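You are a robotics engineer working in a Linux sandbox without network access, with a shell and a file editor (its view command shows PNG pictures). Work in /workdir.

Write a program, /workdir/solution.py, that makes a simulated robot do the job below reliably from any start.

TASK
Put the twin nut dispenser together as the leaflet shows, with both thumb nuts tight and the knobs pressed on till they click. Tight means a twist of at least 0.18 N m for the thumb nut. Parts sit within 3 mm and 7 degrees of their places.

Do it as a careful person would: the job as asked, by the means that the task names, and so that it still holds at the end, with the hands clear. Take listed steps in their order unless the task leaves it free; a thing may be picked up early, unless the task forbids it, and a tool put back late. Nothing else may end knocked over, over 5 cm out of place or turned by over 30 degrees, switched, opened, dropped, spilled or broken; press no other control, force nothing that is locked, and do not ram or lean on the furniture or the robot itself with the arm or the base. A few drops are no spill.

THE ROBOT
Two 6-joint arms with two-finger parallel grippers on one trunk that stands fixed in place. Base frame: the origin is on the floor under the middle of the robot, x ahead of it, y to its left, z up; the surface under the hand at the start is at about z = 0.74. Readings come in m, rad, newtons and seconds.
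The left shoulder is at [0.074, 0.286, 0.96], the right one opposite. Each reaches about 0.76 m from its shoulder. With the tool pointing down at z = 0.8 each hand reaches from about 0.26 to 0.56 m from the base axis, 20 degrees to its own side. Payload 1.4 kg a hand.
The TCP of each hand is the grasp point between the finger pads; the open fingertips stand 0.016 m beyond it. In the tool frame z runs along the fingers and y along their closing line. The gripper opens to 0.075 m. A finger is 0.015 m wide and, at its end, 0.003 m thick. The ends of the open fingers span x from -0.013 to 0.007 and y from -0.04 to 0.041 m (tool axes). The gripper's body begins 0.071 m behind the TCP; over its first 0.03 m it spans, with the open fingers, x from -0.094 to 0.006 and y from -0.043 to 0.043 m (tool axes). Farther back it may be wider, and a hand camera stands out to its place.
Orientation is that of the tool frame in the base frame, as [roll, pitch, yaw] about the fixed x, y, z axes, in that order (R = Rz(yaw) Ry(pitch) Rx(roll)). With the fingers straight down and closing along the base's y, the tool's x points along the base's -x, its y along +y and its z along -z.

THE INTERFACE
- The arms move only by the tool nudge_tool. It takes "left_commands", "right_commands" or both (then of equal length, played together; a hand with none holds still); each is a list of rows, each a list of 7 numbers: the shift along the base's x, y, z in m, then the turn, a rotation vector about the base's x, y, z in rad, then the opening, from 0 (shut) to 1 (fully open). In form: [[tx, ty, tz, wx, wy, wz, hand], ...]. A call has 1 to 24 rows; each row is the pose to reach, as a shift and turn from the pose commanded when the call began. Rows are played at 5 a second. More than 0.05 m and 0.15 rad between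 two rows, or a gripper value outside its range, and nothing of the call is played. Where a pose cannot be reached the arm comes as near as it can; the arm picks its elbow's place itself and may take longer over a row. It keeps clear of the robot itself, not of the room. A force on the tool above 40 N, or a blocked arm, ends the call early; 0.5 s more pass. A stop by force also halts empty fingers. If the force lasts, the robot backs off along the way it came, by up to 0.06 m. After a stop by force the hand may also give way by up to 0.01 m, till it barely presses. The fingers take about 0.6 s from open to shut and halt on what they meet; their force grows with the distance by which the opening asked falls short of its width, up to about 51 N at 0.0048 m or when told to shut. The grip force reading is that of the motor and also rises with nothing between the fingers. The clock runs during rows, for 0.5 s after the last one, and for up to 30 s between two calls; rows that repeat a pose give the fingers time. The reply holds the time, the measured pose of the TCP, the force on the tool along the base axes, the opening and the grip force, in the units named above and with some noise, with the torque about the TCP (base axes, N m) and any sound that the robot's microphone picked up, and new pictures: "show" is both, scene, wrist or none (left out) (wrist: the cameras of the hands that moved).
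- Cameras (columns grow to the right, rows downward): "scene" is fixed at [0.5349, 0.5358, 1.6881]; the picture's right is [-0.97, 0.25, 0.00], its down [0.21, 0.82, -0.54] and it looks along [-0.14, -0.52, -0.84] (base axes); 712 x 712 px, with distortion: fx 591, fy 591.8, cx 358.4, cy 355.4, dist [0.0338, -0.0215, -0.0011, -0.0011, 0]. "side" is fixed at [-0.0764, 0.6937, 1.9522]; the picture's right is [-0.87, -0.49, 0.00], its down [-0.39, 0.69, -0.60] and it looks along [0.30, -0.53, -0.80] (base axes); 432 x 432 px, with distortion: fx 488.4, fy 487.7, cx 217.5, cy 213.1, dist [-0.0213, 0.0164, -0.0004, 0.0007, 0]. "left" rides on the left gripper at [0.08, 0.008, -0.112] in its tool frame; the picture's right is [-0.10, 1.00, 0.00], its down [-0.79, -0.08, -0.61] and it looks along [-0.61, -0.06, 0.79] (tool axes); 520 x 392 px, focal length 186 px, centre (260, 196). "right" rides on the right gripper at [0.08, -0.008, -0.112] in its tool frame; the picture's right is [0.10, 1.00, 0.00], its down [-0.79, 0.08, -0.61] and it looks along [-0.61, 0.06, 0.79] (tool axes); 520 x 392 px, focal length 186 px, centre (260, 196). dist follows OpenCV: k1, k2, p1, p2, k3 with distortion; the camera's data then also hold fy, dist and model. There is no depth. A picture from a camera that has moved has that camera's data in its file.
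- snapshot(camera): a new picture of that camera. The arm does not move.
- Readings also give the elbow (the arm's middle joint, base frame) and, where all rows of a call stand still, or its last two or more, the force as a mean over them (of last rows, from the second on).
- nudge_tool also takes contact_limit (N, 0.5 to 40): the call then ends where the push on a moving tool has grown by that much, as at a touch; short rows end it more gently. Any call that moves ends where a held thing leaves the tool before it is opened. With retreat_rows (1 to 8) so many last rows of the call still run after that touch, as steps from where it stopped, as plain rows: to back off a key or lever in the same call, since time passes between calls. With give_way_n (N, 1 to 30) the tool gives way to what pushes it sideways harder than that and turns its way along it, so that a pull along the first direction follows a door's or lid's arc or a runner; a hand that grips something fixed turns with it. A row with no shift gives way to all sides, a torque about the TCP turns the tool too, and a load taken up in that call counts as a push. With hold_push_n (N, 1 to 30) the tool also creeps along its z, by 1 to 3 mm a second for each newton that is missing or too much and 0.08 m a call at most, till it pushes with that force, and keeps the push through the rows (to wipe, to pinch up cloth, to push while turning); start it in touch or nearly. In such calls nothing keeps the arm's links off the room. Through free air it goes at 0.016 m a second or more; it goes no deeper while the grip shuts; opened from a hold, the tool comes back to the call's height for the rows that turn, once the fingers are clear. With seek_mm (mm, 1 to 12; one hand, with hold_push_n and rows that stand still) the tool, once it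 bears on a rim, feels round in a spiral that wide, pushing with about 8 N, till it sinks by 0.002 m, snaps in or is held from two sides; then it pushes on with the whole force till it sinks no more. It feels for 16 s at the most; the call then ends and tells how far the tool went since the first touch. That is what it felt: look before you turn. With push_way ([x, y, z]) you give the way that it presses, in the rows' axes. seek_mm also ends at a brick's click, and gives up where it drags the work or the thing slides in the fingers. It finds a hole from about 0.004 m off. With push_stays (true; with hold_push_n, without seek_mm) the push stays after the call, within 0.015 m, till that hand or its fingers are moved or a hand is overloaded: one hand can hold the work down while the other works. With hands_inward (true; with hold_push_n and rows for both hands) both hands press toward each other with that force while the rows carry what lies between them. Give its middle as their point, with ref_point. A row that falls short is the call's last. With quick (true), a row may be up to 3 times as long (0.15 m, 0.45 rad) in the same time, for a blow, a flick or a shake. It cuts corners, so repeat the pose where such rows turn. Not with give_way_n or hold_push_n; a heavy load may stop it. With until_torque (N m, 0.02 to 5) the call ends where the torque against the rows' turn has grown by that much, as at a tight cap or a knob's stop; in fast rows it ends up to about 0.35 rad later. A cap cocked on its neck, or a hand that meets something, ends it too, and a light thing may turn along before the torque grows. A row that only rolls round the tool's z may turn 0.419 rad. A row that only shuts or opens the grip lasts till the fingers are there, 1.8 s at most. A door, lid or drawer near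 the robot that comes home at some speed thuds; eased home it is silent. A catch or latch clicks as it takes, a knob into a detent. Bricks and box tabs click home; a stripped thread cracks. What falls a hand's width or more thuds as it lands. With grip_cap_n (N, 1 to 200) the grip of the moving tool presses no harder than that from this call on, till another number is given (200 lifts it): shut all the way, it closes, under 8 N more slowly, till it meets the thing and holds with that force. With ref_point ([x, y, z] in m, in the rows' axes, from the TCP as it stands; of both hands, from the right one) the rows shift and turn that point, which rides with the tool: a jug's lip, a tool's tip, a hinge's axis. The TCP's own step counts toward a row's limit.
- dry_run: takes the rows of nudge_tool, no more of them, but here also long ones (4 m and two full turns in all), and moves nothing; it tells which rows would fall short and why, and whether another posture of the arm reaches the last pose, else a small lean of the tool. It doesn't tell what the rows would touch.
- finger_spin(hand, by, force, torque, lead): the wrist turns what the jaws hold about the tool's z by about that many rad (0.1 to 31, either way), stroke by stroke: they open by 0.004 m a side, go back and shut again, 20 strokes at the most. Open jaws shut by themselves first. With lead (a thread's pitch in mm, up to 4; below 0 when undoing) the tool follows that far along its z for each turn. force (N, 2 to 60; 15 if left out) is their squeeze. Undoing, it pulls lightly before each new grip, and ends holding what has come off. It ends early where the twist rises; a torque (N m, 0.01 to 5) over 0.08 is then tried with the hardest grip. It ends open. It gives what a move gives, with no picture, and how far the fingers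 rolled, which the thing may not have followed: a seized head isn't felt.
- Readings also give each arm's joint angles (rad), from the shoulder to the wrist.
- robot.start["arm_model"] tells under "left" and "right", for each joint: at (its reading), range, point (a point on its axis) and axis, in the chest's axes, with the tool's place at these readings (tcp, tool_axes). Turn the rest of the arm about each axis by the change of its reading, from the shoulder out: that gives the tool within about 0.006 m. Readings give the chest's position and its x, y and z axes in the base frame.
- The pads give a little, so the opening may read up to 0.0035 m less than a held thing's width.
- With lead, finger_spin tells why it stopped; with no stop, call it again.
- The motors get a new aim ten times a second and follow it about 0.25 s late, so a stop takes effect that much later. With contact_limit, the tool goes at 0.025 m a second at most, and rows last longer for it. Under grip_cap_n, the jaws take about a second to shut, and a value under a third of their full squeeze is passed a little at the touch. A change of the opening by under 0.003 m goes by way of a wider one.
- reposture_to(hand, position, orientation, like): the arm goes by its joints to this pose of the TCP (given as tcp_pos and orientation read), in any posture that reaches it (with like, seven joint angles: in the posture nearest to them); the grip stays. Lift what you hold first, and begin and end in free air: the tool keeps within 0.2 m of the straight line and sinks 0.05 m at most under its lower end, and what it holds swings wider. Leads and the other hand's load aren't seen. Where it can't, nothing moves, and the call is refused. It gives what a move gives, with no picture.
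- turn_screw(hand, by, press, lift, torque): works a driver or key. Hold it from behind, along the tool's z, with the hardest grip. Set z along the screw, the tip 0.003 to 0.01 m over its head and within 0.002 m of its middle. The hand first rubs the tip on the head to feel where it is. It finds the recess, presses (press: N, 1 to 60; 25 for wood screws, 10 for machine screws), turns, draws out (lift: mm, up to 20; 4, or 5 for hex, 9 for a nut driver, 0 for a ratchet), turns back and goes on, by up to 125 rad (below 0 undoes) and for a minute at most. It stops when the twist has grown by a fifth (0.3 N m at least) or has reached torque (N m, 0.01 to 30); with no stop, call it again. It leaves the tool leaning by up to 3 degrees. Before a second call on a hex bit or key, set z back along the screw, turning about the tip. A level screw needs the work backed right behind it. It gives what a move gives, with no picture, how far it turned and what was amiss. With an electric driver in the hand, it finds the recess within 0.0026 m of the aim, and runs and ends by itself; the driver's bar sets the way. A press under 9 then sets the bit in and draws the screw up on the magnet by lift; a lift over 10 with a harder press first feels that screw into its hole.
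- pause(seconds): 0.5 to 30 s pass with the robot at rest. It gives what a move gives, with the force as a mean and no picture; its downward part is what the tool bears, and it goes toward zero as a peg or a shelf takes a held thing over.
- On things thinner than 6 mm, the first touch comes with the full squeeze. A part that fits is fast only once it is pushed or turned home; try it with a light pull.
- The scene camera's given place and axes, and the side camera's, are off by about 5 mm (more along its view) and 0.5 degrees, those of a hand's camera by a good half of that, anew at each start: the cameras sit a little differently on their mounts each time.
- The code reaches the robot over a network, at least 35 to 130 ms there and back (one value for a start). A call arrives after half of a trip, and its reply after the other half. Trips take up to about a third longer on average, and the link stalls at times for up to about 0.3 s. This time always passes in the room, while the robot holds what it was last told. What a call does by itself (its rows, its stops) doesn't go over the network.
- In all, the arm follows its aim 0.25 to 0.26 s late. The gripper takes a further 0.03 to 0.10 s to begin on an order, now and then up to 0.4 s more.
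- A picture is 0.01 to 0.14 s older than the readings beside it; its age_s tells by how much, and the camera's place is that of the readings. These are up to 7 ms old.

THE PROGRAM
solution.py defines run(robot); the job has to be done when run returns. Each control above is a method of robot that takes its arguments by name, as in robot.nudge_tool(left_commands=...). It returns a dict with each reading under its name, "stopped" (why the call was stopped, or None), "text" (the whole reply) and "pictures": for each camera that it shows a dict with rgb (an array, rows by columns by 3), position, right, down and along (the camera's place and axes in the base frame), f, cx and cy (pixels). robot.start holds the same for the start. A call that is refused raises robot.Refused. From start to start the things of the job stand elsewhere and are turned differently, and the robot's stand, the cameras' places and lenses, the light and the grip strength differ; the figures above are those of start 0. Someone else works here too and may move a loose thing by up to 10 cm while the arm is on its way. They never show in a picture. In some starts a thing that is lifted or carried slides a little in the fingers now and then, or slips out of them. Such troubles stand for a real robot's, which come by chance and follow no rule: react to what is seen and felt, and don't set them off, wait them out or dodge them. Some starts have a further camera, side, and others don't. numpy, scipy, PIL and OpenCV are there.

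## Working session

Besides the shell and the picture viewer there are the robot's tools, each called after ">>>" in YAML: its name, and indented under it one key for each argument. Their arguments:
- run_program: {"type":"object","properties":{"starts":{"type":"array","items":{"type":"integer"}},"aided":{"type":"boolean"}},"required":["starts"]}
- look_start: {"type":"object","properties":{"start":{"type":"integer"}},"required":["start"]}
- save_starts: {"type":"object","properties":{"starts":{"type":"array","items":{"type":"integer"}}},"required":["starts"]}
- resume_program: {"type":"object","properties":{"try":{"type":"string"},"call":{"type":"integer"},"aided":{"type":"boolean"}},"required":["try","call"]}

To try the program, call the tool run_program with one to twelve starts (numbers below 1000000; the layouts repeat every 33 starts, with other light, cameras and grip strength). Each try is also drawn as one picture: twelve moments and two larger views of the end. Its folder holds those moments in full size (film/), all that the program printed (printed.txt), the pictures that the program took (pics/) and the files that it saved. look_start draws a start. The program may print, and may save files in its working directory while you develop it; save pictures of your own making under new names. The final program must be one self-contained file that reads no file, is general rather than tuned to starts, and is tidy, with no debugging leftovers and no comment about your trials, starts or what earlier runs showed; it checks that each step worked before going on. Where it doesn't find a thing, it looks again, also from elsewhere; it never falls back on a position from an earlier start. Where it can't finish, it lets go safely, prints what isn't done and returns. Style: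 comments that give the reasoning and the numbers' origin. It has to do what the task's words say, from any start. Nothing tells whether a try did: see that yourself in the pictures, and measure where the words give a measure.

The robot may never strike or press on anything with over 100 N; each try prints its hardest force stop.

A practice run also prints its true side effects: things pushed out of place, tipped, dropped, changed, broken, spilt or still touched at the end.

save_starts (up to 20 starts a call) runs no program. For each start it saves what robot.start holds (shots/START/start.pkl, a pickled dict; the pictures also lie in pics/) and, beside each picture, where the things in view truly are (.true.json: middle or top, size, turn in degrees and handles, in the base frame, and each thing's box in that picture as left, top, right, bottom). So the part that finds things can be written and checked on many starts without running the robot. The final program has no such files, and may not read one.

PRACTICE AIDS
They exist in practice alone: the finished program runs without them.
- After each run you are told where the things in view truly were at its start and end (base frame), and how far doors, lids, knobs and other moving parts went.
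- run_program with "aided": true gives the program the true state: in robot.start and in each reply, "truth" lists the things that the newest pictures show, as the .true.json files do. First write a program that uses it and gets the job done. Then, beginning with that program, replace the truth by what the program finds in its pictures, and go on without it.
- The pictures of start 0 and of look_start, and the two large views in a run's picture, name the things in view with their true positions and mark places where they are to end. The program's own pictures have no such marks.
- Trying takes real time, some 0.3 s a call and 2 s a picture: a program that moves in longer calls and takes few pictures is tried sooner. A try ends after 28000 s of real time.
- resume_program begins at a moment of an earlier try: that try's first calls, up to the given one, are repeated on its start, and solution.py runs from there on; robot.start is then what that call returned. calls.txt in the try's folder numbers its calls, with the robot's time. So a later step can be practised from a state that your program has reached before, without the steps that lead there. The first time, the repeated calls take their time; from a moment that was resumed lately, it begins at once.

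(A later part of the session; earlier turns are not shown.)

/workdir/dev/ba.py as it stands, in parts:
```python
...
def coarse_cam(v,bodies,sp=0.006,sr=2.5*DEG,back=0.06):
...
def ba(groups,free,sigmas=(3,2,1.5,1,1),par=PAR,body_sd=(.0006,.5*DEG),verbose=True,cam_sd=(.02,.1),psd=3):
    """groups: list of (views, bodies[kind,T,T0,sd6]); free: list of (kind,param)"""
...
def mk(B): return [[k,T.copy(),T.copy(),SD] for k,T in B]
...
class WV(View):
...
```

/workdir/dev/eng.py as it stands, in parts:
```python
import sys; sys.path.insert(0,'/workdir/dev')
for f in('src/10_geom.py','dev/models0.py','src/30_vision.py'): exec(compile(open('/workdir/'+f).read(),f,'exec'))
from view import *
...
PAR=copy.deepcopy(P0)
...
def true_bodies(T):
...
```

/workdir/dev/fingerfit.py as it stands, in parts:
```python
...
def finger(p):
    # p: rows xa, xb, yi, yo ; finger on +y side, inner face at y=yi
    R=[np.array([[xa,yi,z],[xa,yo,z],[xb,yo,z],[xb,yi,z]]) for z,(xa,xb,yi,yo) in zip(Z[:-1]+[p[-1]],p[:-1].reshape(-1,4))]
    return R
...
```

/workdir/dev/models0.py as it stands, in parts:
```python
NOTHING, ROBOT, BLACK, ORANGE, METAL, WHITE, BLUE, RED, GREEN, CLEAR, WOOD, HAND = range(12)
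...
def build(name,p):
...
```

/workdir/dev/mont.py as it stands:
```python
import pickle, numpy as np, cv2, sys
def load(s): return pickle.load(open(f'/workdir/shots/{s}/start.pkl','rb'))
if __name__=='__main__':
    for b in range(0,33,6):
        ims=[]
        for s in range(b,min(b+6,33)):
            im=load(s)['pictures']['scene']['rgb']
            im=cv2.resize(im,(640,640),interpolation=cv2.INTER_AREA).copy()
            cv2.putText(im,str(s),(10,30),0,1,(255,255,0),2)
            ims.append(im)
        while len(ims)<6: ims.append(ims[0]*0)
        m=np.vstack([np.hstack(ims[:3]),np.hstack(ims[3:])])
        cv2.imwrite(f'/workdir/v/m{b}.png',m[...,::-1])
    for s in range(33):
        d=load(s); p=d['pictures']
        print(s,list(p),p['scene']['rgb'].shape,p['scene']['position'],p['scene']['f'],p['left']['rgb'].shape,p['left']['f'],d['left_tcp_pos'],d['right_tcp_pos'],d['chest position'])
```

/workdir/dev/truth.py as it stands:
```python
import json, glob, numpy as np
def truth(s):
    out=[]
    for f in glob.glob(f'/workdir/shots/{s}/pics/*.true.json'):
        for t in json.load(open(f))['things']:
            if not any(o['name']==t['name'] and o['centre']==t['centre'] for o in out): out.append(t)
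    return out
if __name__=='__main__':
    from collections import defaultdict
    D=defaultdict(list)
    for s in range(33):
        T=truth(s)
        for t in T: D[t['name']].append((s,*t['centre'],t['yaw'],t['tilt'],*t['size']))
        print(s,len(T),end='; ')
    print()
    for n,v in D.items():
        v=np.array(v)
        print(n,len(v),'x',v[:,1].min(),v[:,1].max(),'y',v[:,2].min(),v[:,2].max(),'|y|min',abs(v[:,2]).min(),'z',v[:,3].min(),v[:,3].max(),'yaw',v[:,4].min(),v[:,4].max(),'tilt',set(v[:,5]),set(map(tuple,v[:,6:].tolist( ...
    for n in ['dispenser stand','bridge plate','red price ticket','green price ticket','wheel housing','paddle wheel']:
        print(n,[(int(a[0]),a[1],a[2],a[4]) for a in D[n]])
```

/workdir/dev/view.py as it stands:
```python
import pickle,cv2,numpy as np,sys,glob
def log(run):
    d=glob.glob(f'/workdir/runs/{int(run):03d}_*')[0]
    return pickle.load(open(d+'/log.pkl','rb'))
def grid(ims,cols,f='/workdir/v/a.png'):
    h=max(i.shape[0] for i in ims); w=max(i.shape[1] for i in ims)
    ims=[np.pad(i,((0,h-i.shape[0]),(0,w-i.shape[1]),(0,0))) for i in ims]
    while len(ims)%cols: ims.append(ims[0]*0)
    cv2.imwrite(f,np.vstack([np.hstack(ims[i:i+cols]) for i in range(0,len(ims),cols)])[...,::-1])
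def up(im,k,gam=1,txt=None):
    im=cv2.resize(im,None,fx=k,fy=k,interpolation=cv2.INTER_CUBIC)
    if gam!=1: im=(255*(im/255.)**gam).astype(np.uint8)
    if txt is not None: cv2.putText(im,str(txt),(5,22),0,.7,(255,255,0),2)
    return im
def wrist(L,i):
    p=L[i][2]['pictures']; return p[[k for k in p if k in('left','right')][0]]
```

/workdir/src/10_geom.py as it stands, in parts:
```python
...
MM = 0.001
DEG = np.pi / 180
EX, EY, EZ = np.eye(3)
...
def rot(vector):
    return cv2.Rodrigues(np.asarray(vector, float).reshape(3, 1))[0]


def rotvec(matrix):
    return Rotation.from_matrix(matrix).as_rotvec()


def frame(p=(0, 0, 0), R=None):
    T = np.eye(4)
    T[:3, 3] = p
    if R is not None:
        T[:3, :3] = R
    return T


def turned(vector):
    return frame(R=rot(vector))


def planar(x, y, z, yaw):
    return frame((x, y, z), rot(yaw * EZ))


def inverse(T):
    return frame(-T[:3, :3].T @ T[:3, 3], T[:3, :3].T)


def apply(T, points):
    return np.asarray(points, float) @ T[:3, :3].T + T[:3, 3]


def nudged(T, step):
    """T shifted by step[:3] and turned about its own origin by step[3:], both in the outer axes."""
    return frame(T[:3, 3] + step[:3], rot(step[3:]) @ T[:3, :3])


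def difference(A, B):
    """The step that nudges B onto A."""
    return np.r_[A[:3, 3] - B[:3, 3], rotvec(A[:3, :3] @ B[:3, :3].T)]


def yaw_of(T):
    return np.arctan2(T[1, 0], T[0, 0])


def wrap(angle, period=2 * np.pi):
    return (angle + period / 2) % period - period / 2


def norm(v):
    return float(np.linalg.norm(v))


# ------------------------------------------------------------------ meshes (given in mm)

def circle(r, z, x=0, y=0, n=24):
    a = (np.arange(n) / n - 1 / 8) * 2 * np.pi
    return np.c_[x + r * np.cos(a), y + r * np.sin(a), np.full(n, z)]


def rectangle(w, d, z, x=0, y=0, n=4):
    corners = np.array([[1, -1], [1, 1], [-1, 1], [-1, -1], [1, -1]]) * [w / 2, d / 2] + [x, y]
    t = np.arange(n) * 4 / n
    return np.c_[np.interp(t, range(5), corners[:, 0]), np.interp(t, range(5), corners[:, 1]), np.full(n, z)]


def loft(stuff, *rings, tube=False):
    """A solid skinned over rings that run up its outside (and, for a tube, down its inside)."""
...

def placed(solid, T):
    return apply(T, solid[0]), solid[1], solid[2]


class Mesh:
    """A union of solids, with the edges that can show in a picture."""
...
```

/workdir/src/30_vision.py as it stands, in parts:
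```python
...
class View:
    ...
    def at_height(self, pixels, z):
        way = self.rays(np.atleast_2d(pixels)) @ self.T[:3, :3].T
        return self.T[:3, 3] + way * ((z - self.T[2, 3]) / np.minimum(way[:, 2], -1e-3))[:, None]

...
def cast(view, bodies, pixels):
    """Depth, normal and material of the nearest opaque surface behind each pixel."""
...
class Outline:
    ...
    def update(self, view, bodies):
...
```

View /workdir/v/a.png

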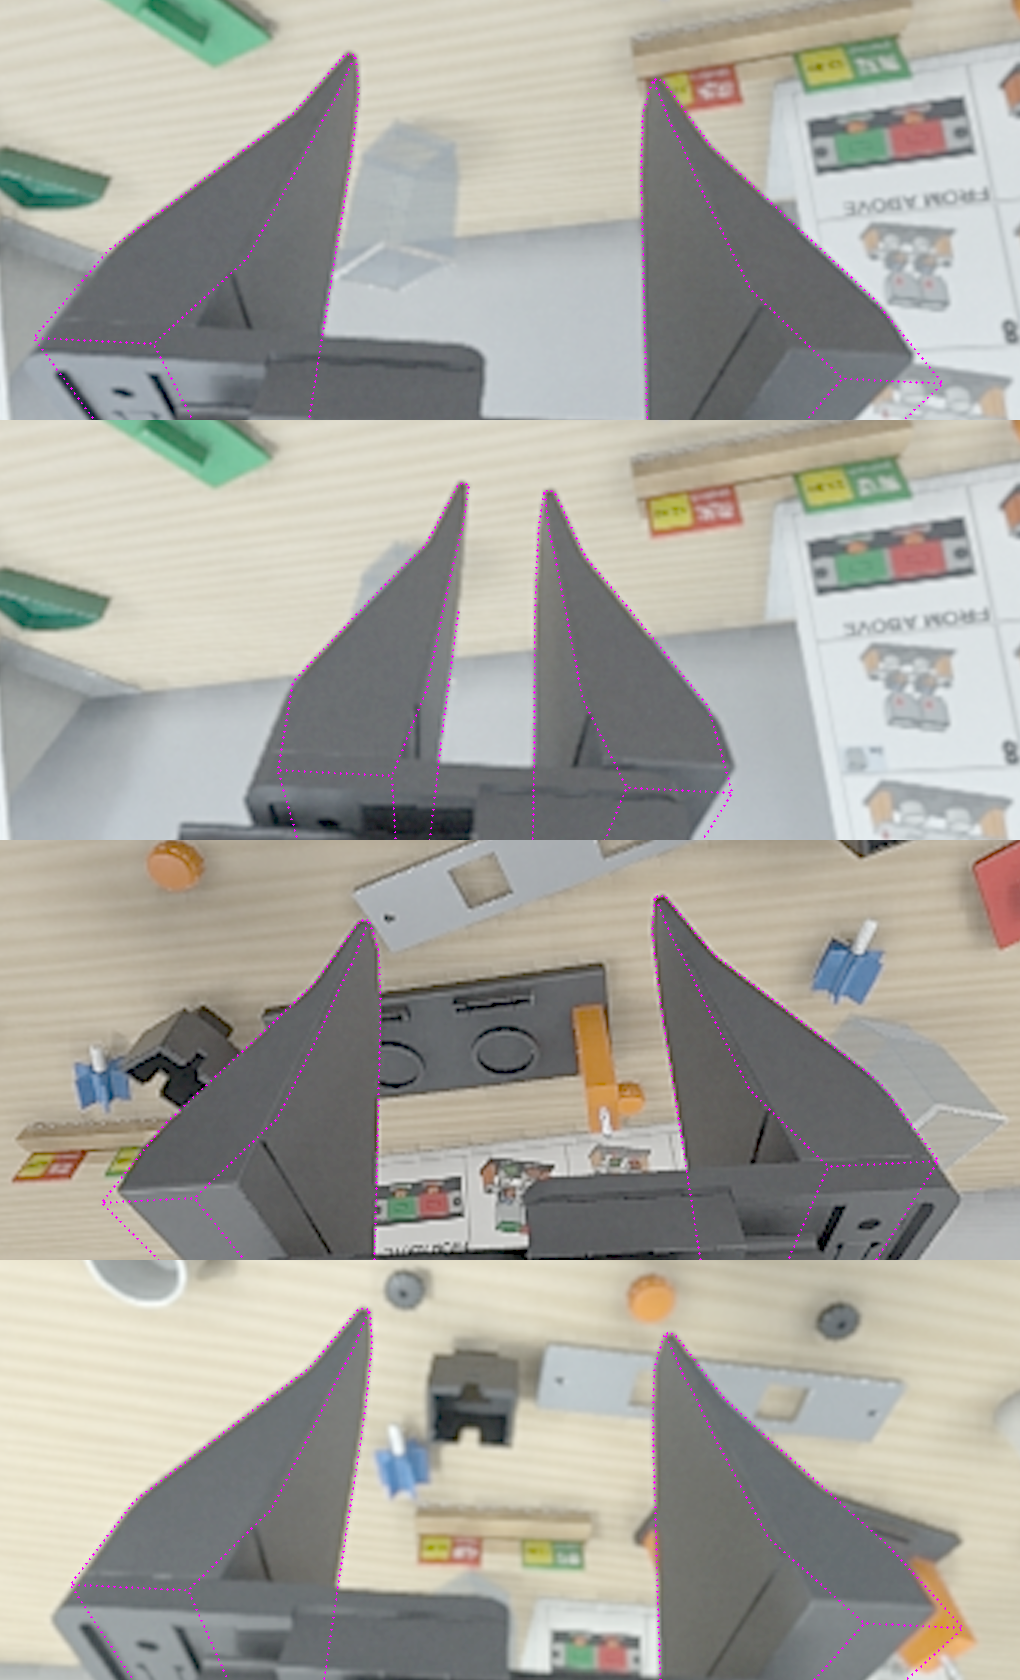

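```bash
cd /workdir/dev; df -h /workdir | tail -1; cat > colstat.py <<'E'
from eng import *
from ba import *
from mont import load
import pickle
PAR.update(json.load(open('par1.json')))
out=[]
def wood(v):
    g=np.mgrid[0:v.size[1]:4,0:v.size[0]:4].reshape(2,-1).T[:,::-1]; p=v.at_height(g.astype(float),.74)
    c=v.rgb[g[:,1],g[:,0]].astype(float)+2
    m=(p[:,0]>.28)&(p[:,0]<.65)&(abs(p[:,1])<.7)&(c[:,0]>c[:,2]*1.08)&(c[:,0]<c[:,1]*1.4)&(c[:,0]>c[:,1]*.95)&(c.min(1)>45)
    return np.median(c[m],0),c[m]
for s in range(33):
    d=load(s); T=truth(s); B=true_bodies(T)
    for cam in('scene','side','left','right'):
        v=(WV if cam in('left','right') else View)(d['pictures'][cam]); 
        bodies=[]
        for (k,P),t in zip(B,T):
            m=build(k,PAR[k])
            if 'green' in t['name']: m.stuff[:]=GREEN
            if k=='hopper': m.stuff[:]=HAND
            bodies.append((m,P))
        if cam in('left','right'):
            if cam=='left': continue
            coarse_cam(v,bodies,.008,3*DEG)
        else: coarse_cam(v,bodies,.005,.5*DEG,0)
        ba([([v],mk(B))],[],sigmas=(2,1),verbose=False)
        w,ws=wood(v)
        g=np.mgrid[0:v.size[1]:2,0:v.size[0]:2].reshape(2,-1).T[:,::-1]
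        lab=np.concatenate([cast(v,[*bodies,*v.blockers],x.astype(float))[2] for x in np.array_split(g,8)]).reshape((v.size[1]+1)//2,-1)
        c=v.rgb[::2,::2].astype(float)+2
        for m in(BLACK,ORANGE,METAL,WHITE,BLUE,RED,GREEN,HAND):
            mm=cv2.erode((lab==m).astype(np.uint8),np.ones((2,2),np.uint8))>0
            x=c[mm]
            if len(x): out.append((s,cam,m,w,x[np.random.permutation(len(x))[:150]]))
        out.append((s,cam,WOOD,w,ws[np.random.permutation(len(ws))[:150]]))
    print(s,w,end=' ',flush=True)
pickle.dump(out,open('col.pkl','wb'))
E
time python colstat.py; cat > colplot.py <<'E'
import pickle,numpy as np,cv2
out=pickle.load(open('col.pkl','rb'))
col={2:(0,0,0),3:(255,140,0),4:(0,200,200),5:(200,0,200),6:(0,0,255),7:(255,0,0),8:(0,160,0),10:(150,110,50),11:(170,170,170)}
im=np.full((800,1600,3),255,np.uint8)
def feat(x,w):
    l=np.log((x+8)/(w+8)); return np.c_[l[:,0]-l[:,1],l[:,2]-l[:,1],np.log((x+8).mean(1)/(w+8).mean())]
for s,cam,m,w,x in out:
    f=feat(x[:40],w)
    for a,b,L in f:
        cv2.circle(im,(int(400+a*250),int(400-b*250)),1,col[m],-1); cv2.circle(im,(int(1200+(b-a)*180),int(150-L*250)),1,col[m],-1)
for k in range(-3,4):
    cv2.line(im,(400+k*125,0),(400+k*125,800),(220,220,220));cv2.line(im,(0,400+k*125),(800,400+k*125),(220,220,220));cv2.line(im,(1200+k*90,0),(1200+k*90,800),(220,220,220));cv2.line(im,(800,150+(k+2)*125),(1600,150+(k+2)*125),(220,220,220))
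cv2.imwrite('/workdir/v/a.png',im[...,::-1])
np.set_printoptions(precision=2,suppress=True)
for m in col:
    f=np.vstack([feat(x,w) for s,cam,mm,w,x in out if mm==m]); print(m,np.percentile(f,[5,25,50,75,95],axis=0).T.tolist().__repr__()[:0],*np.percentile(f,[5,25,50,75,95],axis=0).T)
E
python colplot.py
```

```text
/dev/vda        252G  1.8G   80G   3% /
0 [135. 122.  98.] 1 [186. 176. 141.] 2 [190. 171. 135.] 3 [155. 143. 109.] 4 [140.  130.5 109. ] 5 [138. 132. 109.] 6 [186. 167. 131.] 7 [152. 144. 115.] 8 [161. 142. 105.] 9 [192. 181. 151.] 10 [183. 163. 124.] 11 [161. 153. 128.] 12 [183. 163. 129.] 13 [188. 174. 140.] 14 [154. 149. 118.] 15 [157. 148. 115.] 16 [157. 146. 108.] 17 [158. 141. 106.] 18 [124. 112.  87.] 19 [171. 158. 119.] 20 [169. 157. 127.] 21 [149. 139. 107.] 22 [150. 142. 114.] 23 [144. 134. 103.] 24 [149. 145. 117.] 25 [207. 192. 147.] 26 [153. 147. 123.] 27 [149. 142. 113.] 28 [147. 131. 104.] 29 [173. 169. 143.] 30 [177. 162. 132.] 31 [165. 160. 130.] 32 [183. 172. 139.] 2  [-0.19 -0.15 -0.12 -0.07  0.01] [0.03 0.18 0.24 0.26 0.29] [-2.08 -1.33 -1.12 -0.89 -0.48]
3  [-0.06  0.5   0.57  0.6   0.63] [-1.54 -1.13 -0.84 -0.52  0.18] [-1.04 -0.74 -0.58 -0.41 -0.1 ]
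4  [-0.17 -0.15 -0.14 -0.13 -0.07] [0.14 0.23 0.25 0.26 0.27] [-0.8  -0.26 -0.06  0.23  0.48]
5  [-0.15 -0.13 -0.11 -0.07 -0.03] [0.09 0.15 0.19 0.21 0.24] [-0.87 -0.53 -0.34 -0.15  0.16]
6  [-0.76 -0.67 -0.6  -0.5  -0.15] [0.27 0.62 0.68 0.71 0.76] [-1.14 -0.77 -0.6  -0.46 -0.27]
7  [-0.14  0.56  0.89  1.01  1.17] [-0.29  0.11  0.16  0.19  0.25] [-1.04 -0.68 -0.53 -0.43 -0.04]
8  [-1.1  -0.95 -0.81 -0.6  -0.11] [-0.47 -0.28 -0.22 -0.16  0.02] [-1.12 -0.62 -0.48 -0.37 -0.2 ]
10  [-0.03 -0.01 -0.    0.01  0.02] [-0.04 -0.01  0.01  0.02  0.07] [-0.4  -0.11  0.    0.07  0.16]
11  [-0.16 -0.13 -0.11 -0.09 -0.06] [0.09 0.14 0.18 0.21 0.25] [-1.1  -0.26 -0.17 -0.09  0.05]
real	1m0.738s
user	1m52.254s
sys	0m2.495s
```

View /workdir/v/a.png

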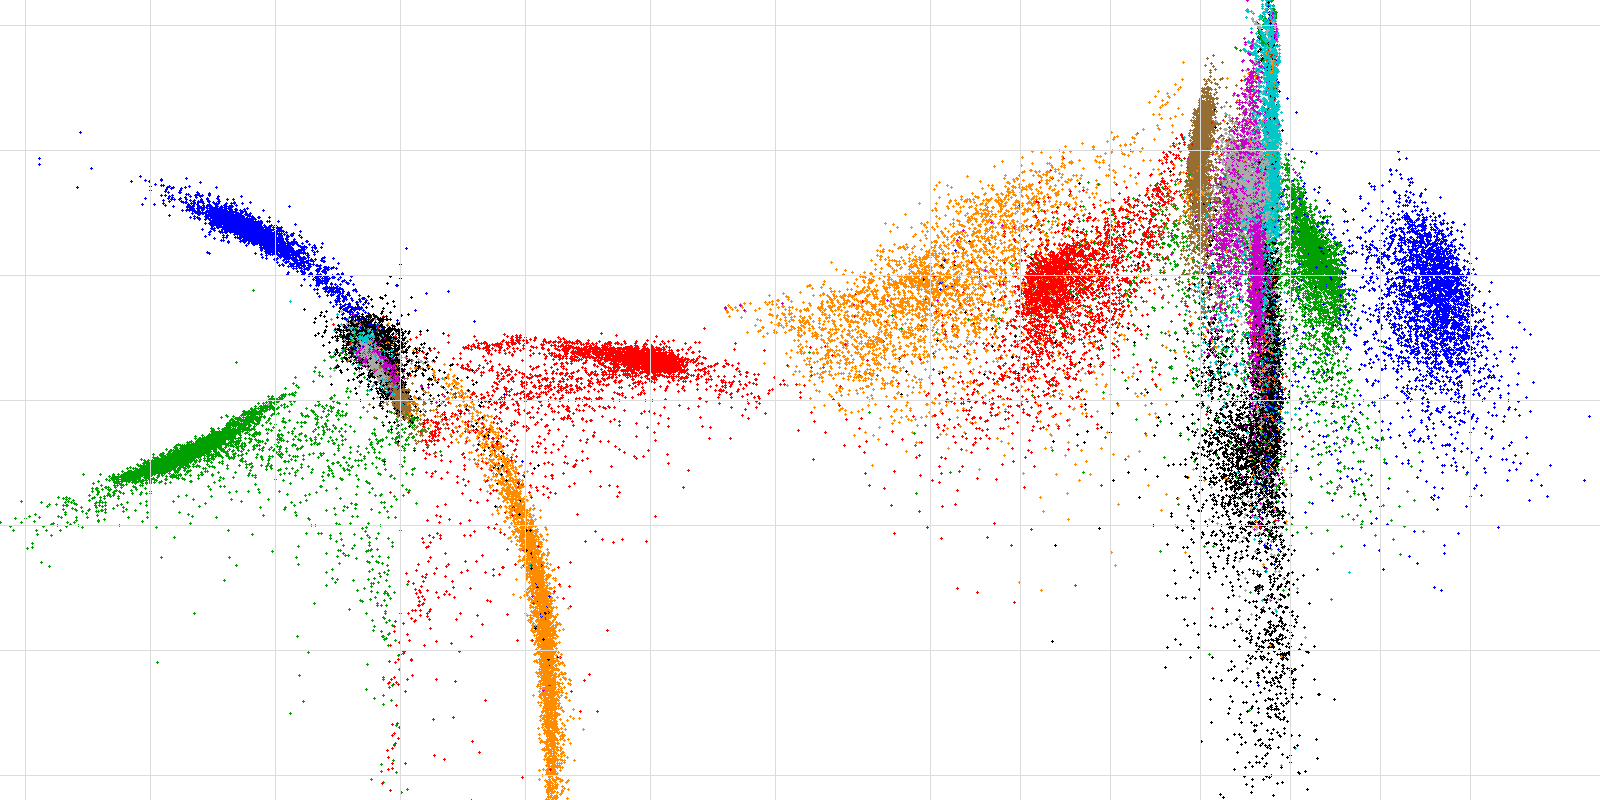

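```bash
cd /workdir; python - <<'E'
s=open('src/10_geom.py').read()
s=s.replace('''def apply(T, points):
    return np.asarray(points, float) @ T[:3, :3].T + T[:3, 3]
''','''def apply(T, points):
    """The points moved by T, which may be a stack of poses."""
    points = np.asarray(points, float)
    shift = T[..., :3, 3] if points.ndim == 1 else T[..., None, :3, 3]
    return points @ np.swapaxes(T[..., :3, :3], -1, -2) + shift


def hinge(axis, angle, place=(0, 0, 0)):
    """Poses at a place, turned about axis 0, 1 or 2 by each of the angles."""
    i, j = (axis + 1) % 3, (axis + 2) % 3
    T = np.tile(frame(place), np.shape(angle) + (1, 1))
    T[..., i, i] = T[..., j, j] = np.cos(angle)
    T[..., j, i] = np.sin(angle)
    T[..., i, j] = -T[..., j, i]
    return T


def adjoint(T):
    """Takes a small step (shift, turn) in T's own axes to the same motion about the outer origin."""
    A = np.kron(np.eye(2), T[:3, :3])
    A[:3, 3:] = np.cross(T[:3, 3], T[:3, :3].T).T
    return A


def stepped(step):
    return frame(step[:3], rot(step[3:]))


def step_of(T):
    return np.r_[T[:3, 3], rotvec(T[:3, :3])]


def shifted(T, shift):
    return frame(shift) @ T
''')
s=s.replace('''

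def planar(x, y, z, yaw):''','''

def at(x, y, z):
    return frame(np.array([x, y, z]) * MM)


def planar(x, y, z, yaw):''')
s=s.replace('''def norm(v):
    return float(np.linalg.norm(v))
''','''def norm(v):
    return float(np.linalg.norm(v))


def ramp(x, zero, one):
    return np.clip((x - zero) / (one - zero), 0, 1)


def spread(shift, turn):
    """Six standard deviations from millimetres and degrees, each one number or three."""
    return np.r_[np.broadcast_to(shift, 3) * MM, np.broadcast_to(turn, 3) * DEG]
''')
s=s.replace('''def placed(solid, T):''','''def block(stuff, x0, x1, y0, y1, z0, z1):
    return loft(stuff, *[rectangle(x1 - x0, y1 - y0, z, (x0 + x1) / 2, (y0 + y1) / 2) for z in (z0, z1)])


def lathe(stuff, profile, x=0, n=24, tube=False):
    return loft(stuff, *[circle(r, z, x, n=n) for r, z in profile], tube=tube)


def stack(stuff, profile, x=0, y=0, tube=False):
    return loft(stuff, *[rectangle(w, d, z, x, y) for w, d, z in profile], tube=tube)


def placed(solid, T):''')
open('src/10_geom.py','w').write(s)
E
cat > src/20_parts.py <<'E'


# ------------------------------------------------------------------ the kit
# Sizes are in mm, measured by fitting these models to pictures of the kit. Each part's axes are those that it
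# has in the finished dispenser, seen from the front: x to the right, y to the back, z up from its underside.

TABLE = 0.74
# VAGUE hides what is behind it but has no edges that could be trusted.
NOTHING, VAGUE, BLACK, ORANGE, METAL, WHITE, BLUE, RED, GREEN, CLEAR, WOOD = range(11)
ALONG_X = frame(R=np.array([EZ, EX, EY]))
ALONG_Y = turned(-90 * DEG * EX)
STUD, STATION = 118, 48
DECK, POST_TOP, PLATE_TOP, STUD_TOP = 12, 86, 96, 110


def stand_solids():
    yield block(BLACK, -135, 135, -68, 45, 0, DECK)
    for s in -1, 1:
        yield stack(ORANGE, [(22, 72, DECK), (22, 52, POST_TOP)], s * STUD)
        yield lathe(METAL, [(3, POST_TOP), (3, STUD_TOP - 2), (1.5, STUD_TOP)], s * STUD, n=16)
        yield lathe(BLACK, [(27.5, DECK), (27.5, 19.5), (23.7, 19.5), (23.7, DECK)], s * STATION, tube=True)
        yield stack(BLACK, [(60, 11, DECK), (60, 11, 22), (57, 6.6, 22), (57, 6.6, DECK)], s * STATION, -57, True)


def plate_solids():
    for s in -1, 1:
        yield loft(METAL, *[rectangle(85, 54, z, s * 42.5) for z in (0, 10)],
                   *[rectangle(33.6, 33.6, z, s * STATION) for z in (10, 0)], tube=True)
        yield loft(METAL, *[rectangle(46, 54, z, s * 108, n=16) for z in (0, 10)],
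                   *[circle(3.8, z, s * STUD, n=16) for z in (10, 0)], tube=True)


def housing_solids():
    yield stack(BLACK, [(30, 30, 0), (30, 30, 23), (58, 48, 23), (58, 48, 36)])
    yield block(VAGUE, -25, 25, -20, 20, 36, 37)
    wall = [(-29, 61), (-27.6, 63), (-7.8, 63), (-4.5, 57), (-4.49, 45.6)]
    wall += [(-x, z) for x, z in wall[::-1]]
    for s in -1, 1:
        yield placed(loft(BLACK, *[rectangle(4, z - 36, x, s * 22, (z + 36) / 2) for x, z in wall]), ALONG_X)
        yield loft(BLACK, rectangle(4, 40, 36, s * 27), rectangle(4, 40, 61, s * 27), rectangle(2.6, 40, 63, s * 26.3))


def wheel_solids():
    """The wheel's origin is on its shaft, in the middle of the vanes."""
    solids = [lathe(WHITE, [(4, -45), (4, -18.5)], n=16), lathe(WHITE, [(4, 18.5), (4, 27)], n=16)]
    solids += [placed(block(BLUE, -20, 20, -1, 1, -18.5, 18.5), turned(k * 60 * DEG * EZ)) for k in range(3)]
    return [placed(solid, ALONG_Y) for solid in solids]


def lid_solids(colour):
    return [stack(colour, [(76, 46, 0), (76, 46, 8), (88, 57, 8), (88, 57, 11.5), (34, 12, 11.5), (34, 12, 27)])]


class Kind:
    """A part's shape, and the boxes (x0, x1, y0, y1, z0, z1) that the robot keeps clear of.

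    period is the turn about z after which it looks the same (0: it is round); rest is the height of its origin
    where it lies on the table."""

    def __init__(self, name, solids, boxes=None, period=360, rest=0):
        self.name, self.mesh, self.period, self.rest = name, Mesh(*solids), period * DEG, rest * MM
        self.boxes = np.array(boxes).reshape(-1, 3, 2) * MM if boxes else np.c_[self.mesh.low, self.mesh.high][None]
        self.middle = (self.mesh.low + self.mesh.high) / 2
        self.radius = norm(self.mesh.high - self.mesh.low) / 2


STAND = Kind("stand", stand_solids(), [
    (-135, 135, -68, 45, 0, 12), (-78, 78, -63, 28, 12, 22), (107, 129, -36, 36, 12, 50), (-129, -107, -36, 36, 12, 50),
    (107, 129, -31, 31, 50, 86), (-129, -107, -31, 31, 50, 86), (115, 121, -3, 3, 86, 110), (-121, -115, -3, 3, 86, 110)])
PLATE = Kind("bridge plate", plate_solids(), period=180)
CUP = Kind("cup", [lathe(WHITE, [(22, 0), (27.1, 42), (25, 42), (20, 4)], n=32)], period=0)
NUT = Kind("thumb nut", [lathe(BLACK, [(10.5, 0), (12.7, 2.5), (12.7, 13.5), (10.5, 16), (3, 16), (3, 0)], tube=True)],
           period=0)
HOUSING = Kind("housing", housing_solids(), [(-15, 15, -15, 15, 0, 23), (-29, 29, -24, 24, 23, 63)], 180)
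WHEEL = Kind("paddle wheel", wheel_solids(), [(-20, 20, -19, 19, -18, 18), (-4, 4, -45, 27, -4, 4)], rest=17.8)
KNOB = Kind("knob", [lathe(ORANGE, [(12.8, 0), (14.7, 2), (14.7, 16), (12.8, 18)])], period=0)
HOPPER = Kind("hopper", [stack(CLEAR, [(65, 55.3, 0), (65, 55.3, 7.5), (85.6, 55.3, 38.6), (85.6, 55.3, 108),
                                       (80.6, 50.3, 108)])],
              [(-33, 33, -28, 28, 0, 10), (-38, 38, -28, 28, 10, 24), (-43, 43, -28, 28, 24, 108)], 180)
LID_BOXES = [(-38, 38, -23, 23, 0, 8), (-44, 44, -28.5, 28.5, 8, 12), (-17, 17, -6, 6, 12, 27)]
RED_LID = Kind("red lid", lid_solids(RED), LID_BOXES, 180)
GREEN_LID = Kind("green lid", lid_solids(GREEN), LID_BOXES, 180)
RED_TICKET = Kind("red ticket", [block(RED, -27, 27, -2, 2, 0, 42)], rest=8)
GREEN_TICKET = Kind("green ticket", [block(GREEN, -27, 27, -2, 2, 0, 42)], rest=8)
RACK = Kind("ticket rack", [block(WOOD, -80, 80, -18, -3.5, 0, 18), block(WOOD, -80, 80, 3.5, 18, 0, 18)], period=180)
E
cat > src/25_arm.py <<'E'


# ------------------------------------------------------------------ what is known, and how well

class Node:
    """Something with a pose that the pictures can correct. Its errors fill one slot of the shared covariance."""

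    slot = slice(0, 0)

    def motion(self):
        """How the node moves (about the base's origin) with each of the estimated errors."""
        J = self.parent.motion() if self.parent else np.zeros((6, Belief.SIZE))
        J[:, self.slot] += adjoint(self.pose())[:, :self.slot.stop - self.slot.start]
        return J

    def __init__(self, local, parent=None):
        self.local, self.parent = local, parent

    def pose(self):
        return self.parent.pose() @ self.local if self.parent else self.local

    def correct(self, step):
        self.local = self.local @ stepped(step)

    def root(self):
        return self.parent.root() if self.parent else self


class Body(Node):
    def __init__(self, kind, local, parent=None):
        super().__init__(local, parent)
        self.kind = kind

    def middle(self):
        return apply(self.pose(), self.kind.middle)

    def shape(self):
        return self.kind.mesh, self.pose()


class Belief:
    """One Kalman filter over the arms' errors, the cameras' mounts and the parts' poses."""

    SIZE = 200

    def __init__(self):
        self.P = np.zeros((self.SIZE, self.SIZE))
        self.nodes = []

    def add(self, node, sd):
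        taken = {n.slot.start: n.slot.stop for n in self.nodes}
        start = 0
        while start in taken:
            start = taken[start]
        node.slot = slice(start, start + len(sd))
        self.nodes.append(node)
        self.forget(node, sd)
        return node

    def forget(self, node, sd):
        self.P[node.slot], self.P[:, node.slot] = 0, 0
        self.loosen(node, sd)

    def loosen(self, node, sd):
        self.P[node.slot, node.slot] += np.diag(np.square(sd))

    def correct(self, change):
        for node in self.nodes:
            node.correct(change[node.slot])

    def attach(self, body, parent):
        """From now on the body moves with this parent (None: the table)."""
        pose = body.pose()
        F = np.eye(self.SIZE)
        F[body.slot] = adjoint(inverse(pose)) @ (body.motion() - (parent.motion() if parent else 0))
        self.P = F @ self.P @ F.T
        body.parent, body.local = parent, inverse(parent.pose()) @ pose if parent else pose

    def impose(self, body, step, sd):
        """Takes in that the body lies this step (own axes) from its estimate; sd is infinite where that is unknown."""
        H = np.zeros((self.SIZE, self.SIZE))
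        H[body.slot, body.slot] = np.diag(1 / np.square(sd))
        self.P = self.narrowed(H)
        self.correct(self.P[:, body.slot] @ (step / np.square(sd)))

    def narrowed(self, information):
        P = np.linalg.solve(np.eye(self.SIZE) + self.P @ information, self.P)
        return (P + P.T) / 2


# ------------------------------------------------------------------ the arms
# Lengths and joint ranges are those of robot.start["arm_model"]; the left arm mirrors the right.

LIMITS = np.array([[-2.583, 3.019], [-1.536, 2.059], [0.035, 3.054], [-1.536, 1.536], [0.035, 3.107], [-2.059, 2.059]])
UPPER, FORE, CRANK, WRIST = 0.264, 0.245, 0.06, 0.074
DOWN = turned(np.pi * EY)
FLANGE = at(-44, 0, -166.3) @ DOWN
OPEN = 0.075
# A finger as the hand's camera shows it, in mm: z, x of its far edge, y of its inner and outer face.
FIN = [(-66, -85, 3.5, 26.5), (-50, -63, 3, 24), (-25, -42, 2, 14.3), (-12, -29, 1, 7.7), (-4, -21, 0.3, 6.2),
       (6, -13, 0.1, 4.1), (14.4, -4, 0, 2.5)]
FINGERS = [Kind("finger", [loft(BLACK, *[rectangle(6.2 - x, y1 - y0, z, (6.2 + x) / 2, s * (y0 + y1) / 2)
                                         for z, x, y0, y1 in FIN]),
                           block(VAGUE, -96, 9, *sorted((0, s * 32)), -82, -62)]) for s in (1, -1)]
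# Boxes round the upper arm, forearm, wrist and hand, to tell what they hide in a picture.
HIDING = {1: Mesh(block(VAGUE, -50, 50, -55, 55, -50, 310)), 2: Mesh(block(VAGUE, -50, 290, -48, 48, -20, 110)),
          3: Mesh(block(VAGUE, -50, 75, -50, 50, -115, 45)),
          5: Mesh(block(VAGUE, -96, 10, -48, 48, -108, -66), block(VAGUE, -84, -4, -40, 40, -175, -100))}
CAMERA_CASE = Mesh(block(VAGUE, 0, 102, -26, 26, -145, -92))
# Balls (x, y, z, radius) that fill the same links and one finger, to keep them clear of the room.
BALLS = {
    1: [(0, 0, z, 50) for z in (0, 90, 180, 264)],
    2: [(x, 0, 60, 42) for x in (60, 120, 180, 245)],
    3: [(0, 0, -70, 42), (35, 0, -70, 36)],
    5: [(x, y, -87, 17) for x in (-10, -44, -78) for y in (-28, 0, 28)]
    + [(-44, 0, -122, 36), (-44, 0, -160, 36), (84, 0, -117, 22), (50, 0, -125, 12), (20, 0, -130, 12)]}
FIN_BALLS = np.array([(x, (y0 + y1) / 2, z, (y1 - y0) / 2) for z, far, y0, y1 in [*FIN, (-38, -53, 2.5, 19)]
                      for x in np.linspace(far + (y1 - y0) / 2, 6.2 - (y1 - y0) / 2, 3)]) * MM


def links(side, q):
    """Frames of the six links for joint angles q (or a stack of them); the last is the tool's."""
    q = np.moveaxis(q, -1, 0)
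    frames = [hinge(2, side * q[0], (0.06, -0.3 * side, 0.96))]
    for joint in (hinge(1, q[1], (0.02, 0, 0)), hinge(1, q[2] - np.pi / 2, (0, 0, UPPER)),
                  hinge(1, q[3] - np.pi / 2, (FORE, 0, CRANK)), hinge(0, side * (np.pi / 2 - q[4]), (0, 0, -WRIST)),
                  hinge(2, -side * q[5]) @ FLANGE):
        frames.append(frames[-1] @ joint)
    return frames


def angles(side, T):
    """Joint angles for tool poses T, and the length that the arm has to spare (below 0: out of reach)."""
    T = T @ inverse(FLANGE)
    x, y, z = np.moveaxis(T[..., :3, 3] - (0.06, -0.3 * side, 0.96), -1, 0)
    azimuth = np.arctan2(y, x)
    T = hinge(2, -azimuth) @ T
    pitch, lean = np.arctan2(T[..., 0, 2], T[..., 2, 2]), -np.arcsin(np.clip(T[..., 1, 2], -1, 1))
    T = hinge(0, -lean) @ hinge(1, -pitch) @ T
    out, up = np.hypot(x, y) + WRIST * np.sin(pitch) - 0.02, z + WRIST * np.cos(pitch)
    far, fore = np.hypot(out, up), np.hypot(FORE, CRANK)
    shoulder = np.arctan2(out, up) - np.arccos(np.clip((UPPER ** 2 + far ** 2 - fore ** 2) / (2 * UPPER * far), -1, 1))
    elbow = np.arccos(np.clip((far ** 2 - UPPER ** 2 - fore ** 2) / (2 * UPPER * fore), -1, 1)) + np.arctan2(CRANK, FORE)
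    q = [side * azimuth, shoulder, elbow, wrap(pitch - shoulder - elbow + np.pi), np.pi / 2 - side * lean,
         -side * np.arctan2(T[..., 1, 0], T[..., 0, 0])]
    return np.stack(q, -1), UPPER + fore - far


def levers(q):
    """How strongly the arm's weight bends the shoulder, elbow and wrist."""
    fore = q[..., 1] + q[..., 2] - np.pi / 2
    hand = -0.12 * np.sin(fore + q[..., 3] - np.pi / 2)
    reach = FORE * np.cos(fore) + CRANK * np.sin(fore)
    zero = np.zeros_like(hand)
    return np.stack([zero, UPPER * np.sin(q[..., 1]) + 0.6 * reach + 0.3 * hand, reach + 0.6 * hand, hand, zero, zero], -1)


class Arm(Node):
    """Where an arm truly is for its readings: its foot, its joints' zeros and their bending are estimated,
    and a last small error at the tool (the wobble) that fades as the arm moves on."""

    PRIOR = np.r_[spread(10, 0.8), np.array([2, 2, 2, 3.5, 2.5, 2.5]) * DEG, [0.06] * 3, np.zeros(6)]
    WOBBLE = spread(0.9, 0.3)

    def __init__(self, name, reply):
        self.name, self.side = name, 1 if name == "right" else -1
        self.parent = self.held = self.camera = None
        self.foot = np.array([0.06, -0.3 * self.side, 0.96])
        self.errors = np.zeros(21)
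        self.read(reply)
        self.command, self.opening = self.q.copy(), min(self.width, OPEN)

    def read(self, reply):
        self.told = frame(reply[self.name + "_tcp_pos"],
                          Rotation.from_euler("xyz", reply[self.name + "_orientation"]).as_matrix())
        # The tool's pose is given with more digits than the joints' angles are.
        self.q = angles(self.side, self.told)[0]
        self.width = reply[self.name + "_width"]

    def correct(self, step):
        self.errors = self.errors + step

    def base(self):
        return shifted(stepped(self.errors[:6]), self.foot) @ frame(-self.foot)

    def bent(self, q):
        return self.errors[6:12] + levers(q) * np.r_[0, self.errors[12:15], 0, 0]

    def frames(self, q):
        base = self.base()
        frames = [base @ link for link in links(self.side, q + self.bent(q))]
        return frames[:5] + [frames[5] @ stepped(self.errors[15:])]

    def tool(self, q):
        return self.frames(q)[5]

    def pose(self):
        return self.tool(self.q)

    def solve(self, T):
        """The readings at which the tool truly is at T, and the reach to spare."""
        true, spare = angles(self.side, inverse(self.base()) @ T @ inverse(stepped(self.errors[15:])))
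        return true - self.bent(true - self.bent(true)), spare

    def screws(self, q):
        """The motion about the base's origin for a turn of each joint."""
        frames = self.frames(q)
        frames[5] = frames[5] @ inverse(FLANGE)
        signs = self.side, 1, 1, 1, -self.side, -self.side
        return np.array([s * adjoint(T)[:, 3 + axis] for T, axis, s in zip(frames, (2, 1, 1, 1, 0, 2), signs)]).T

    def motion(self):
        screws = self.screws(self.q)
        J = np.zeros((6, Belief.SIZE))
        J[:, self.slot] = np.c_[adjoint(frame(self.foot)), screws, (screws * levers(self.q))[:, 1:4], adjoint(self.pose())]
        return J

    def fingers(self):
        return [Body(kind, frame(s * self.width / 2 * EY), self) for kind, s in zip(FINGERS, (1, -1))]

    def shapes(self, own_camera):
        frames = self.frames(self.q)
        return ([(mesh, frames[k]) for k, mesh in HIDING.items()] + [finger.shape() for finger in self.fingers()]
                + [(CAMERA_CASE, frames[5])] * (not own_camera))

    def balls(self, q, width):
        """Centres and radii of the balls that fill the arm; the fingers' come last."""
        frames = self.frames(q)
        groups = [(frames[k], np.array(balls) * MM) for k, balls in BALLS.items()]
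        groups += [(frames[5], (FIN_BALLS + (0, width / 2, 0, 0)) * (1, s, 1, 1)) for s in (1, -1)]
        return (np.concatenate([apply(T, balls[:, :3]) for T, balls in groups], -2),
                np.concatenate([balls[:, 3] for _, balls in groups]))
E
cd dev; python -c "
import pickle
d=pickle.load(open('/workdir/shots/0/start.pkl','rb'))
print({k:v for k,v in d.items() if k not in('pictures','arm_model','text')}); print({k:v for k,v in d['pictures']['left'].items() if k!='rgb'})
from view import *
L=log(9); print(L[8][2]['text']); grid([up(L[i][2]['pictures']['left']['rgb'],1.6,.45,i) for i in (17,20,22,14)],2)"
```

```text
{'stopped': None, 'time_s': 0.0, 'left_tcp_pos': [0.2704, 0.0365, 0.9722], 'left_orientation': [-3.142, 0.009, 3.126], 'left_wrist_force': [-0.5, 0.2, -0.3], 'left_moment': [0.01, -0.01, -0.01], 'left_width': 0.0749, 'left_grasp_force': 0.1, 'left_joint angles': [0.806, 0.361, 0.0, 1.428, 1.347, 1.576, 0.792], 'left_elbow': [0.1379, 0.2181, 1.207], 'right_tcp_pos': [0.3061, -0.3309, 0.9703], 'right_orientation': [-3.129, 0.0, -3.124], 'right_wrist_force': [-0.3, -0.1, -0.9], 'right_moment': [-0.01, -0.01, 0.03], 'right_width': 0.0749, 'right_grasp_force': 0.0, 'right_joint angles': [-0.096, 0.075, 0.0, 1.785, 1.279, 1.583, -0.113], 'right_elbow': [0.1, -0.3039, 1.223], 'chest position': [-0.0001, -0.0002, 0.9599], 'chest axes': [[1.0, -0.0004, 0.0], [0.0004, 1.0, 0.0], [0.0, 0.0, 1.0]]}
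{'position': array([0.1891, 0.0461, 1.0824]), 'right': array([ 0.1134,  0.9936, -0.0011]), 'down': array([ 0.7819, -0.0886,  0.6172]), 'along': array([ 0.6131, -0.0708, -0.7869]), 'f': 185.9, 'cx': 260.0, 'cy': 196.0, 'age_s': 0.118}
time_s: 16.7
left_tcp_pos: [0.3987, 0.4235, 0.8835]
left_orientation: [-3.141, 0.351, -2.791]
left_wrist_force: [0.1, -1.2, 0.8]
left_mean force: [0.37, -0.23, 0.73]
left_moment: [0.01, 0.04, 0.01]
left_width: 0.0559
left_grasp_force: 0.1
left_joint angles: [-0.349, 0.246, 0.0, 1.937, 0.607, 1.571, 0.0]
left_elbow: [0.1392, 0.3291, 1.2159]
right_tcp_pos: [0.3991, -0.4254, 0.9059]
right_orientation: [-3.136, 0.358, 2.791]
right_wrist_force: [-0.7, -0.2, 0.5]
right_mean force: [0.06, -0.01, 0.84]
right_moment: [0.0, 0.01, 0.01]
right_width: 0.0559
right_grasp_force: 0.1
right_joint angles: [-0.351, 0.216, 0.0, 1.881, 0.686, 1.576, 0.0]
right_elbow: [0.132, -0.326, 1.2179]
left joints allow a turn about the tool's z of: [2.094, -2.094]
right joints allow a turn about the tool's z of: [2.094, -2.094]
chest position: [0.0, 0.0001, 0.9599]
chest axes: [[1.0, 0.0, 0.0], [0.0, 1.0, 0.0], [0.0, 0.0, 1.0]]
```

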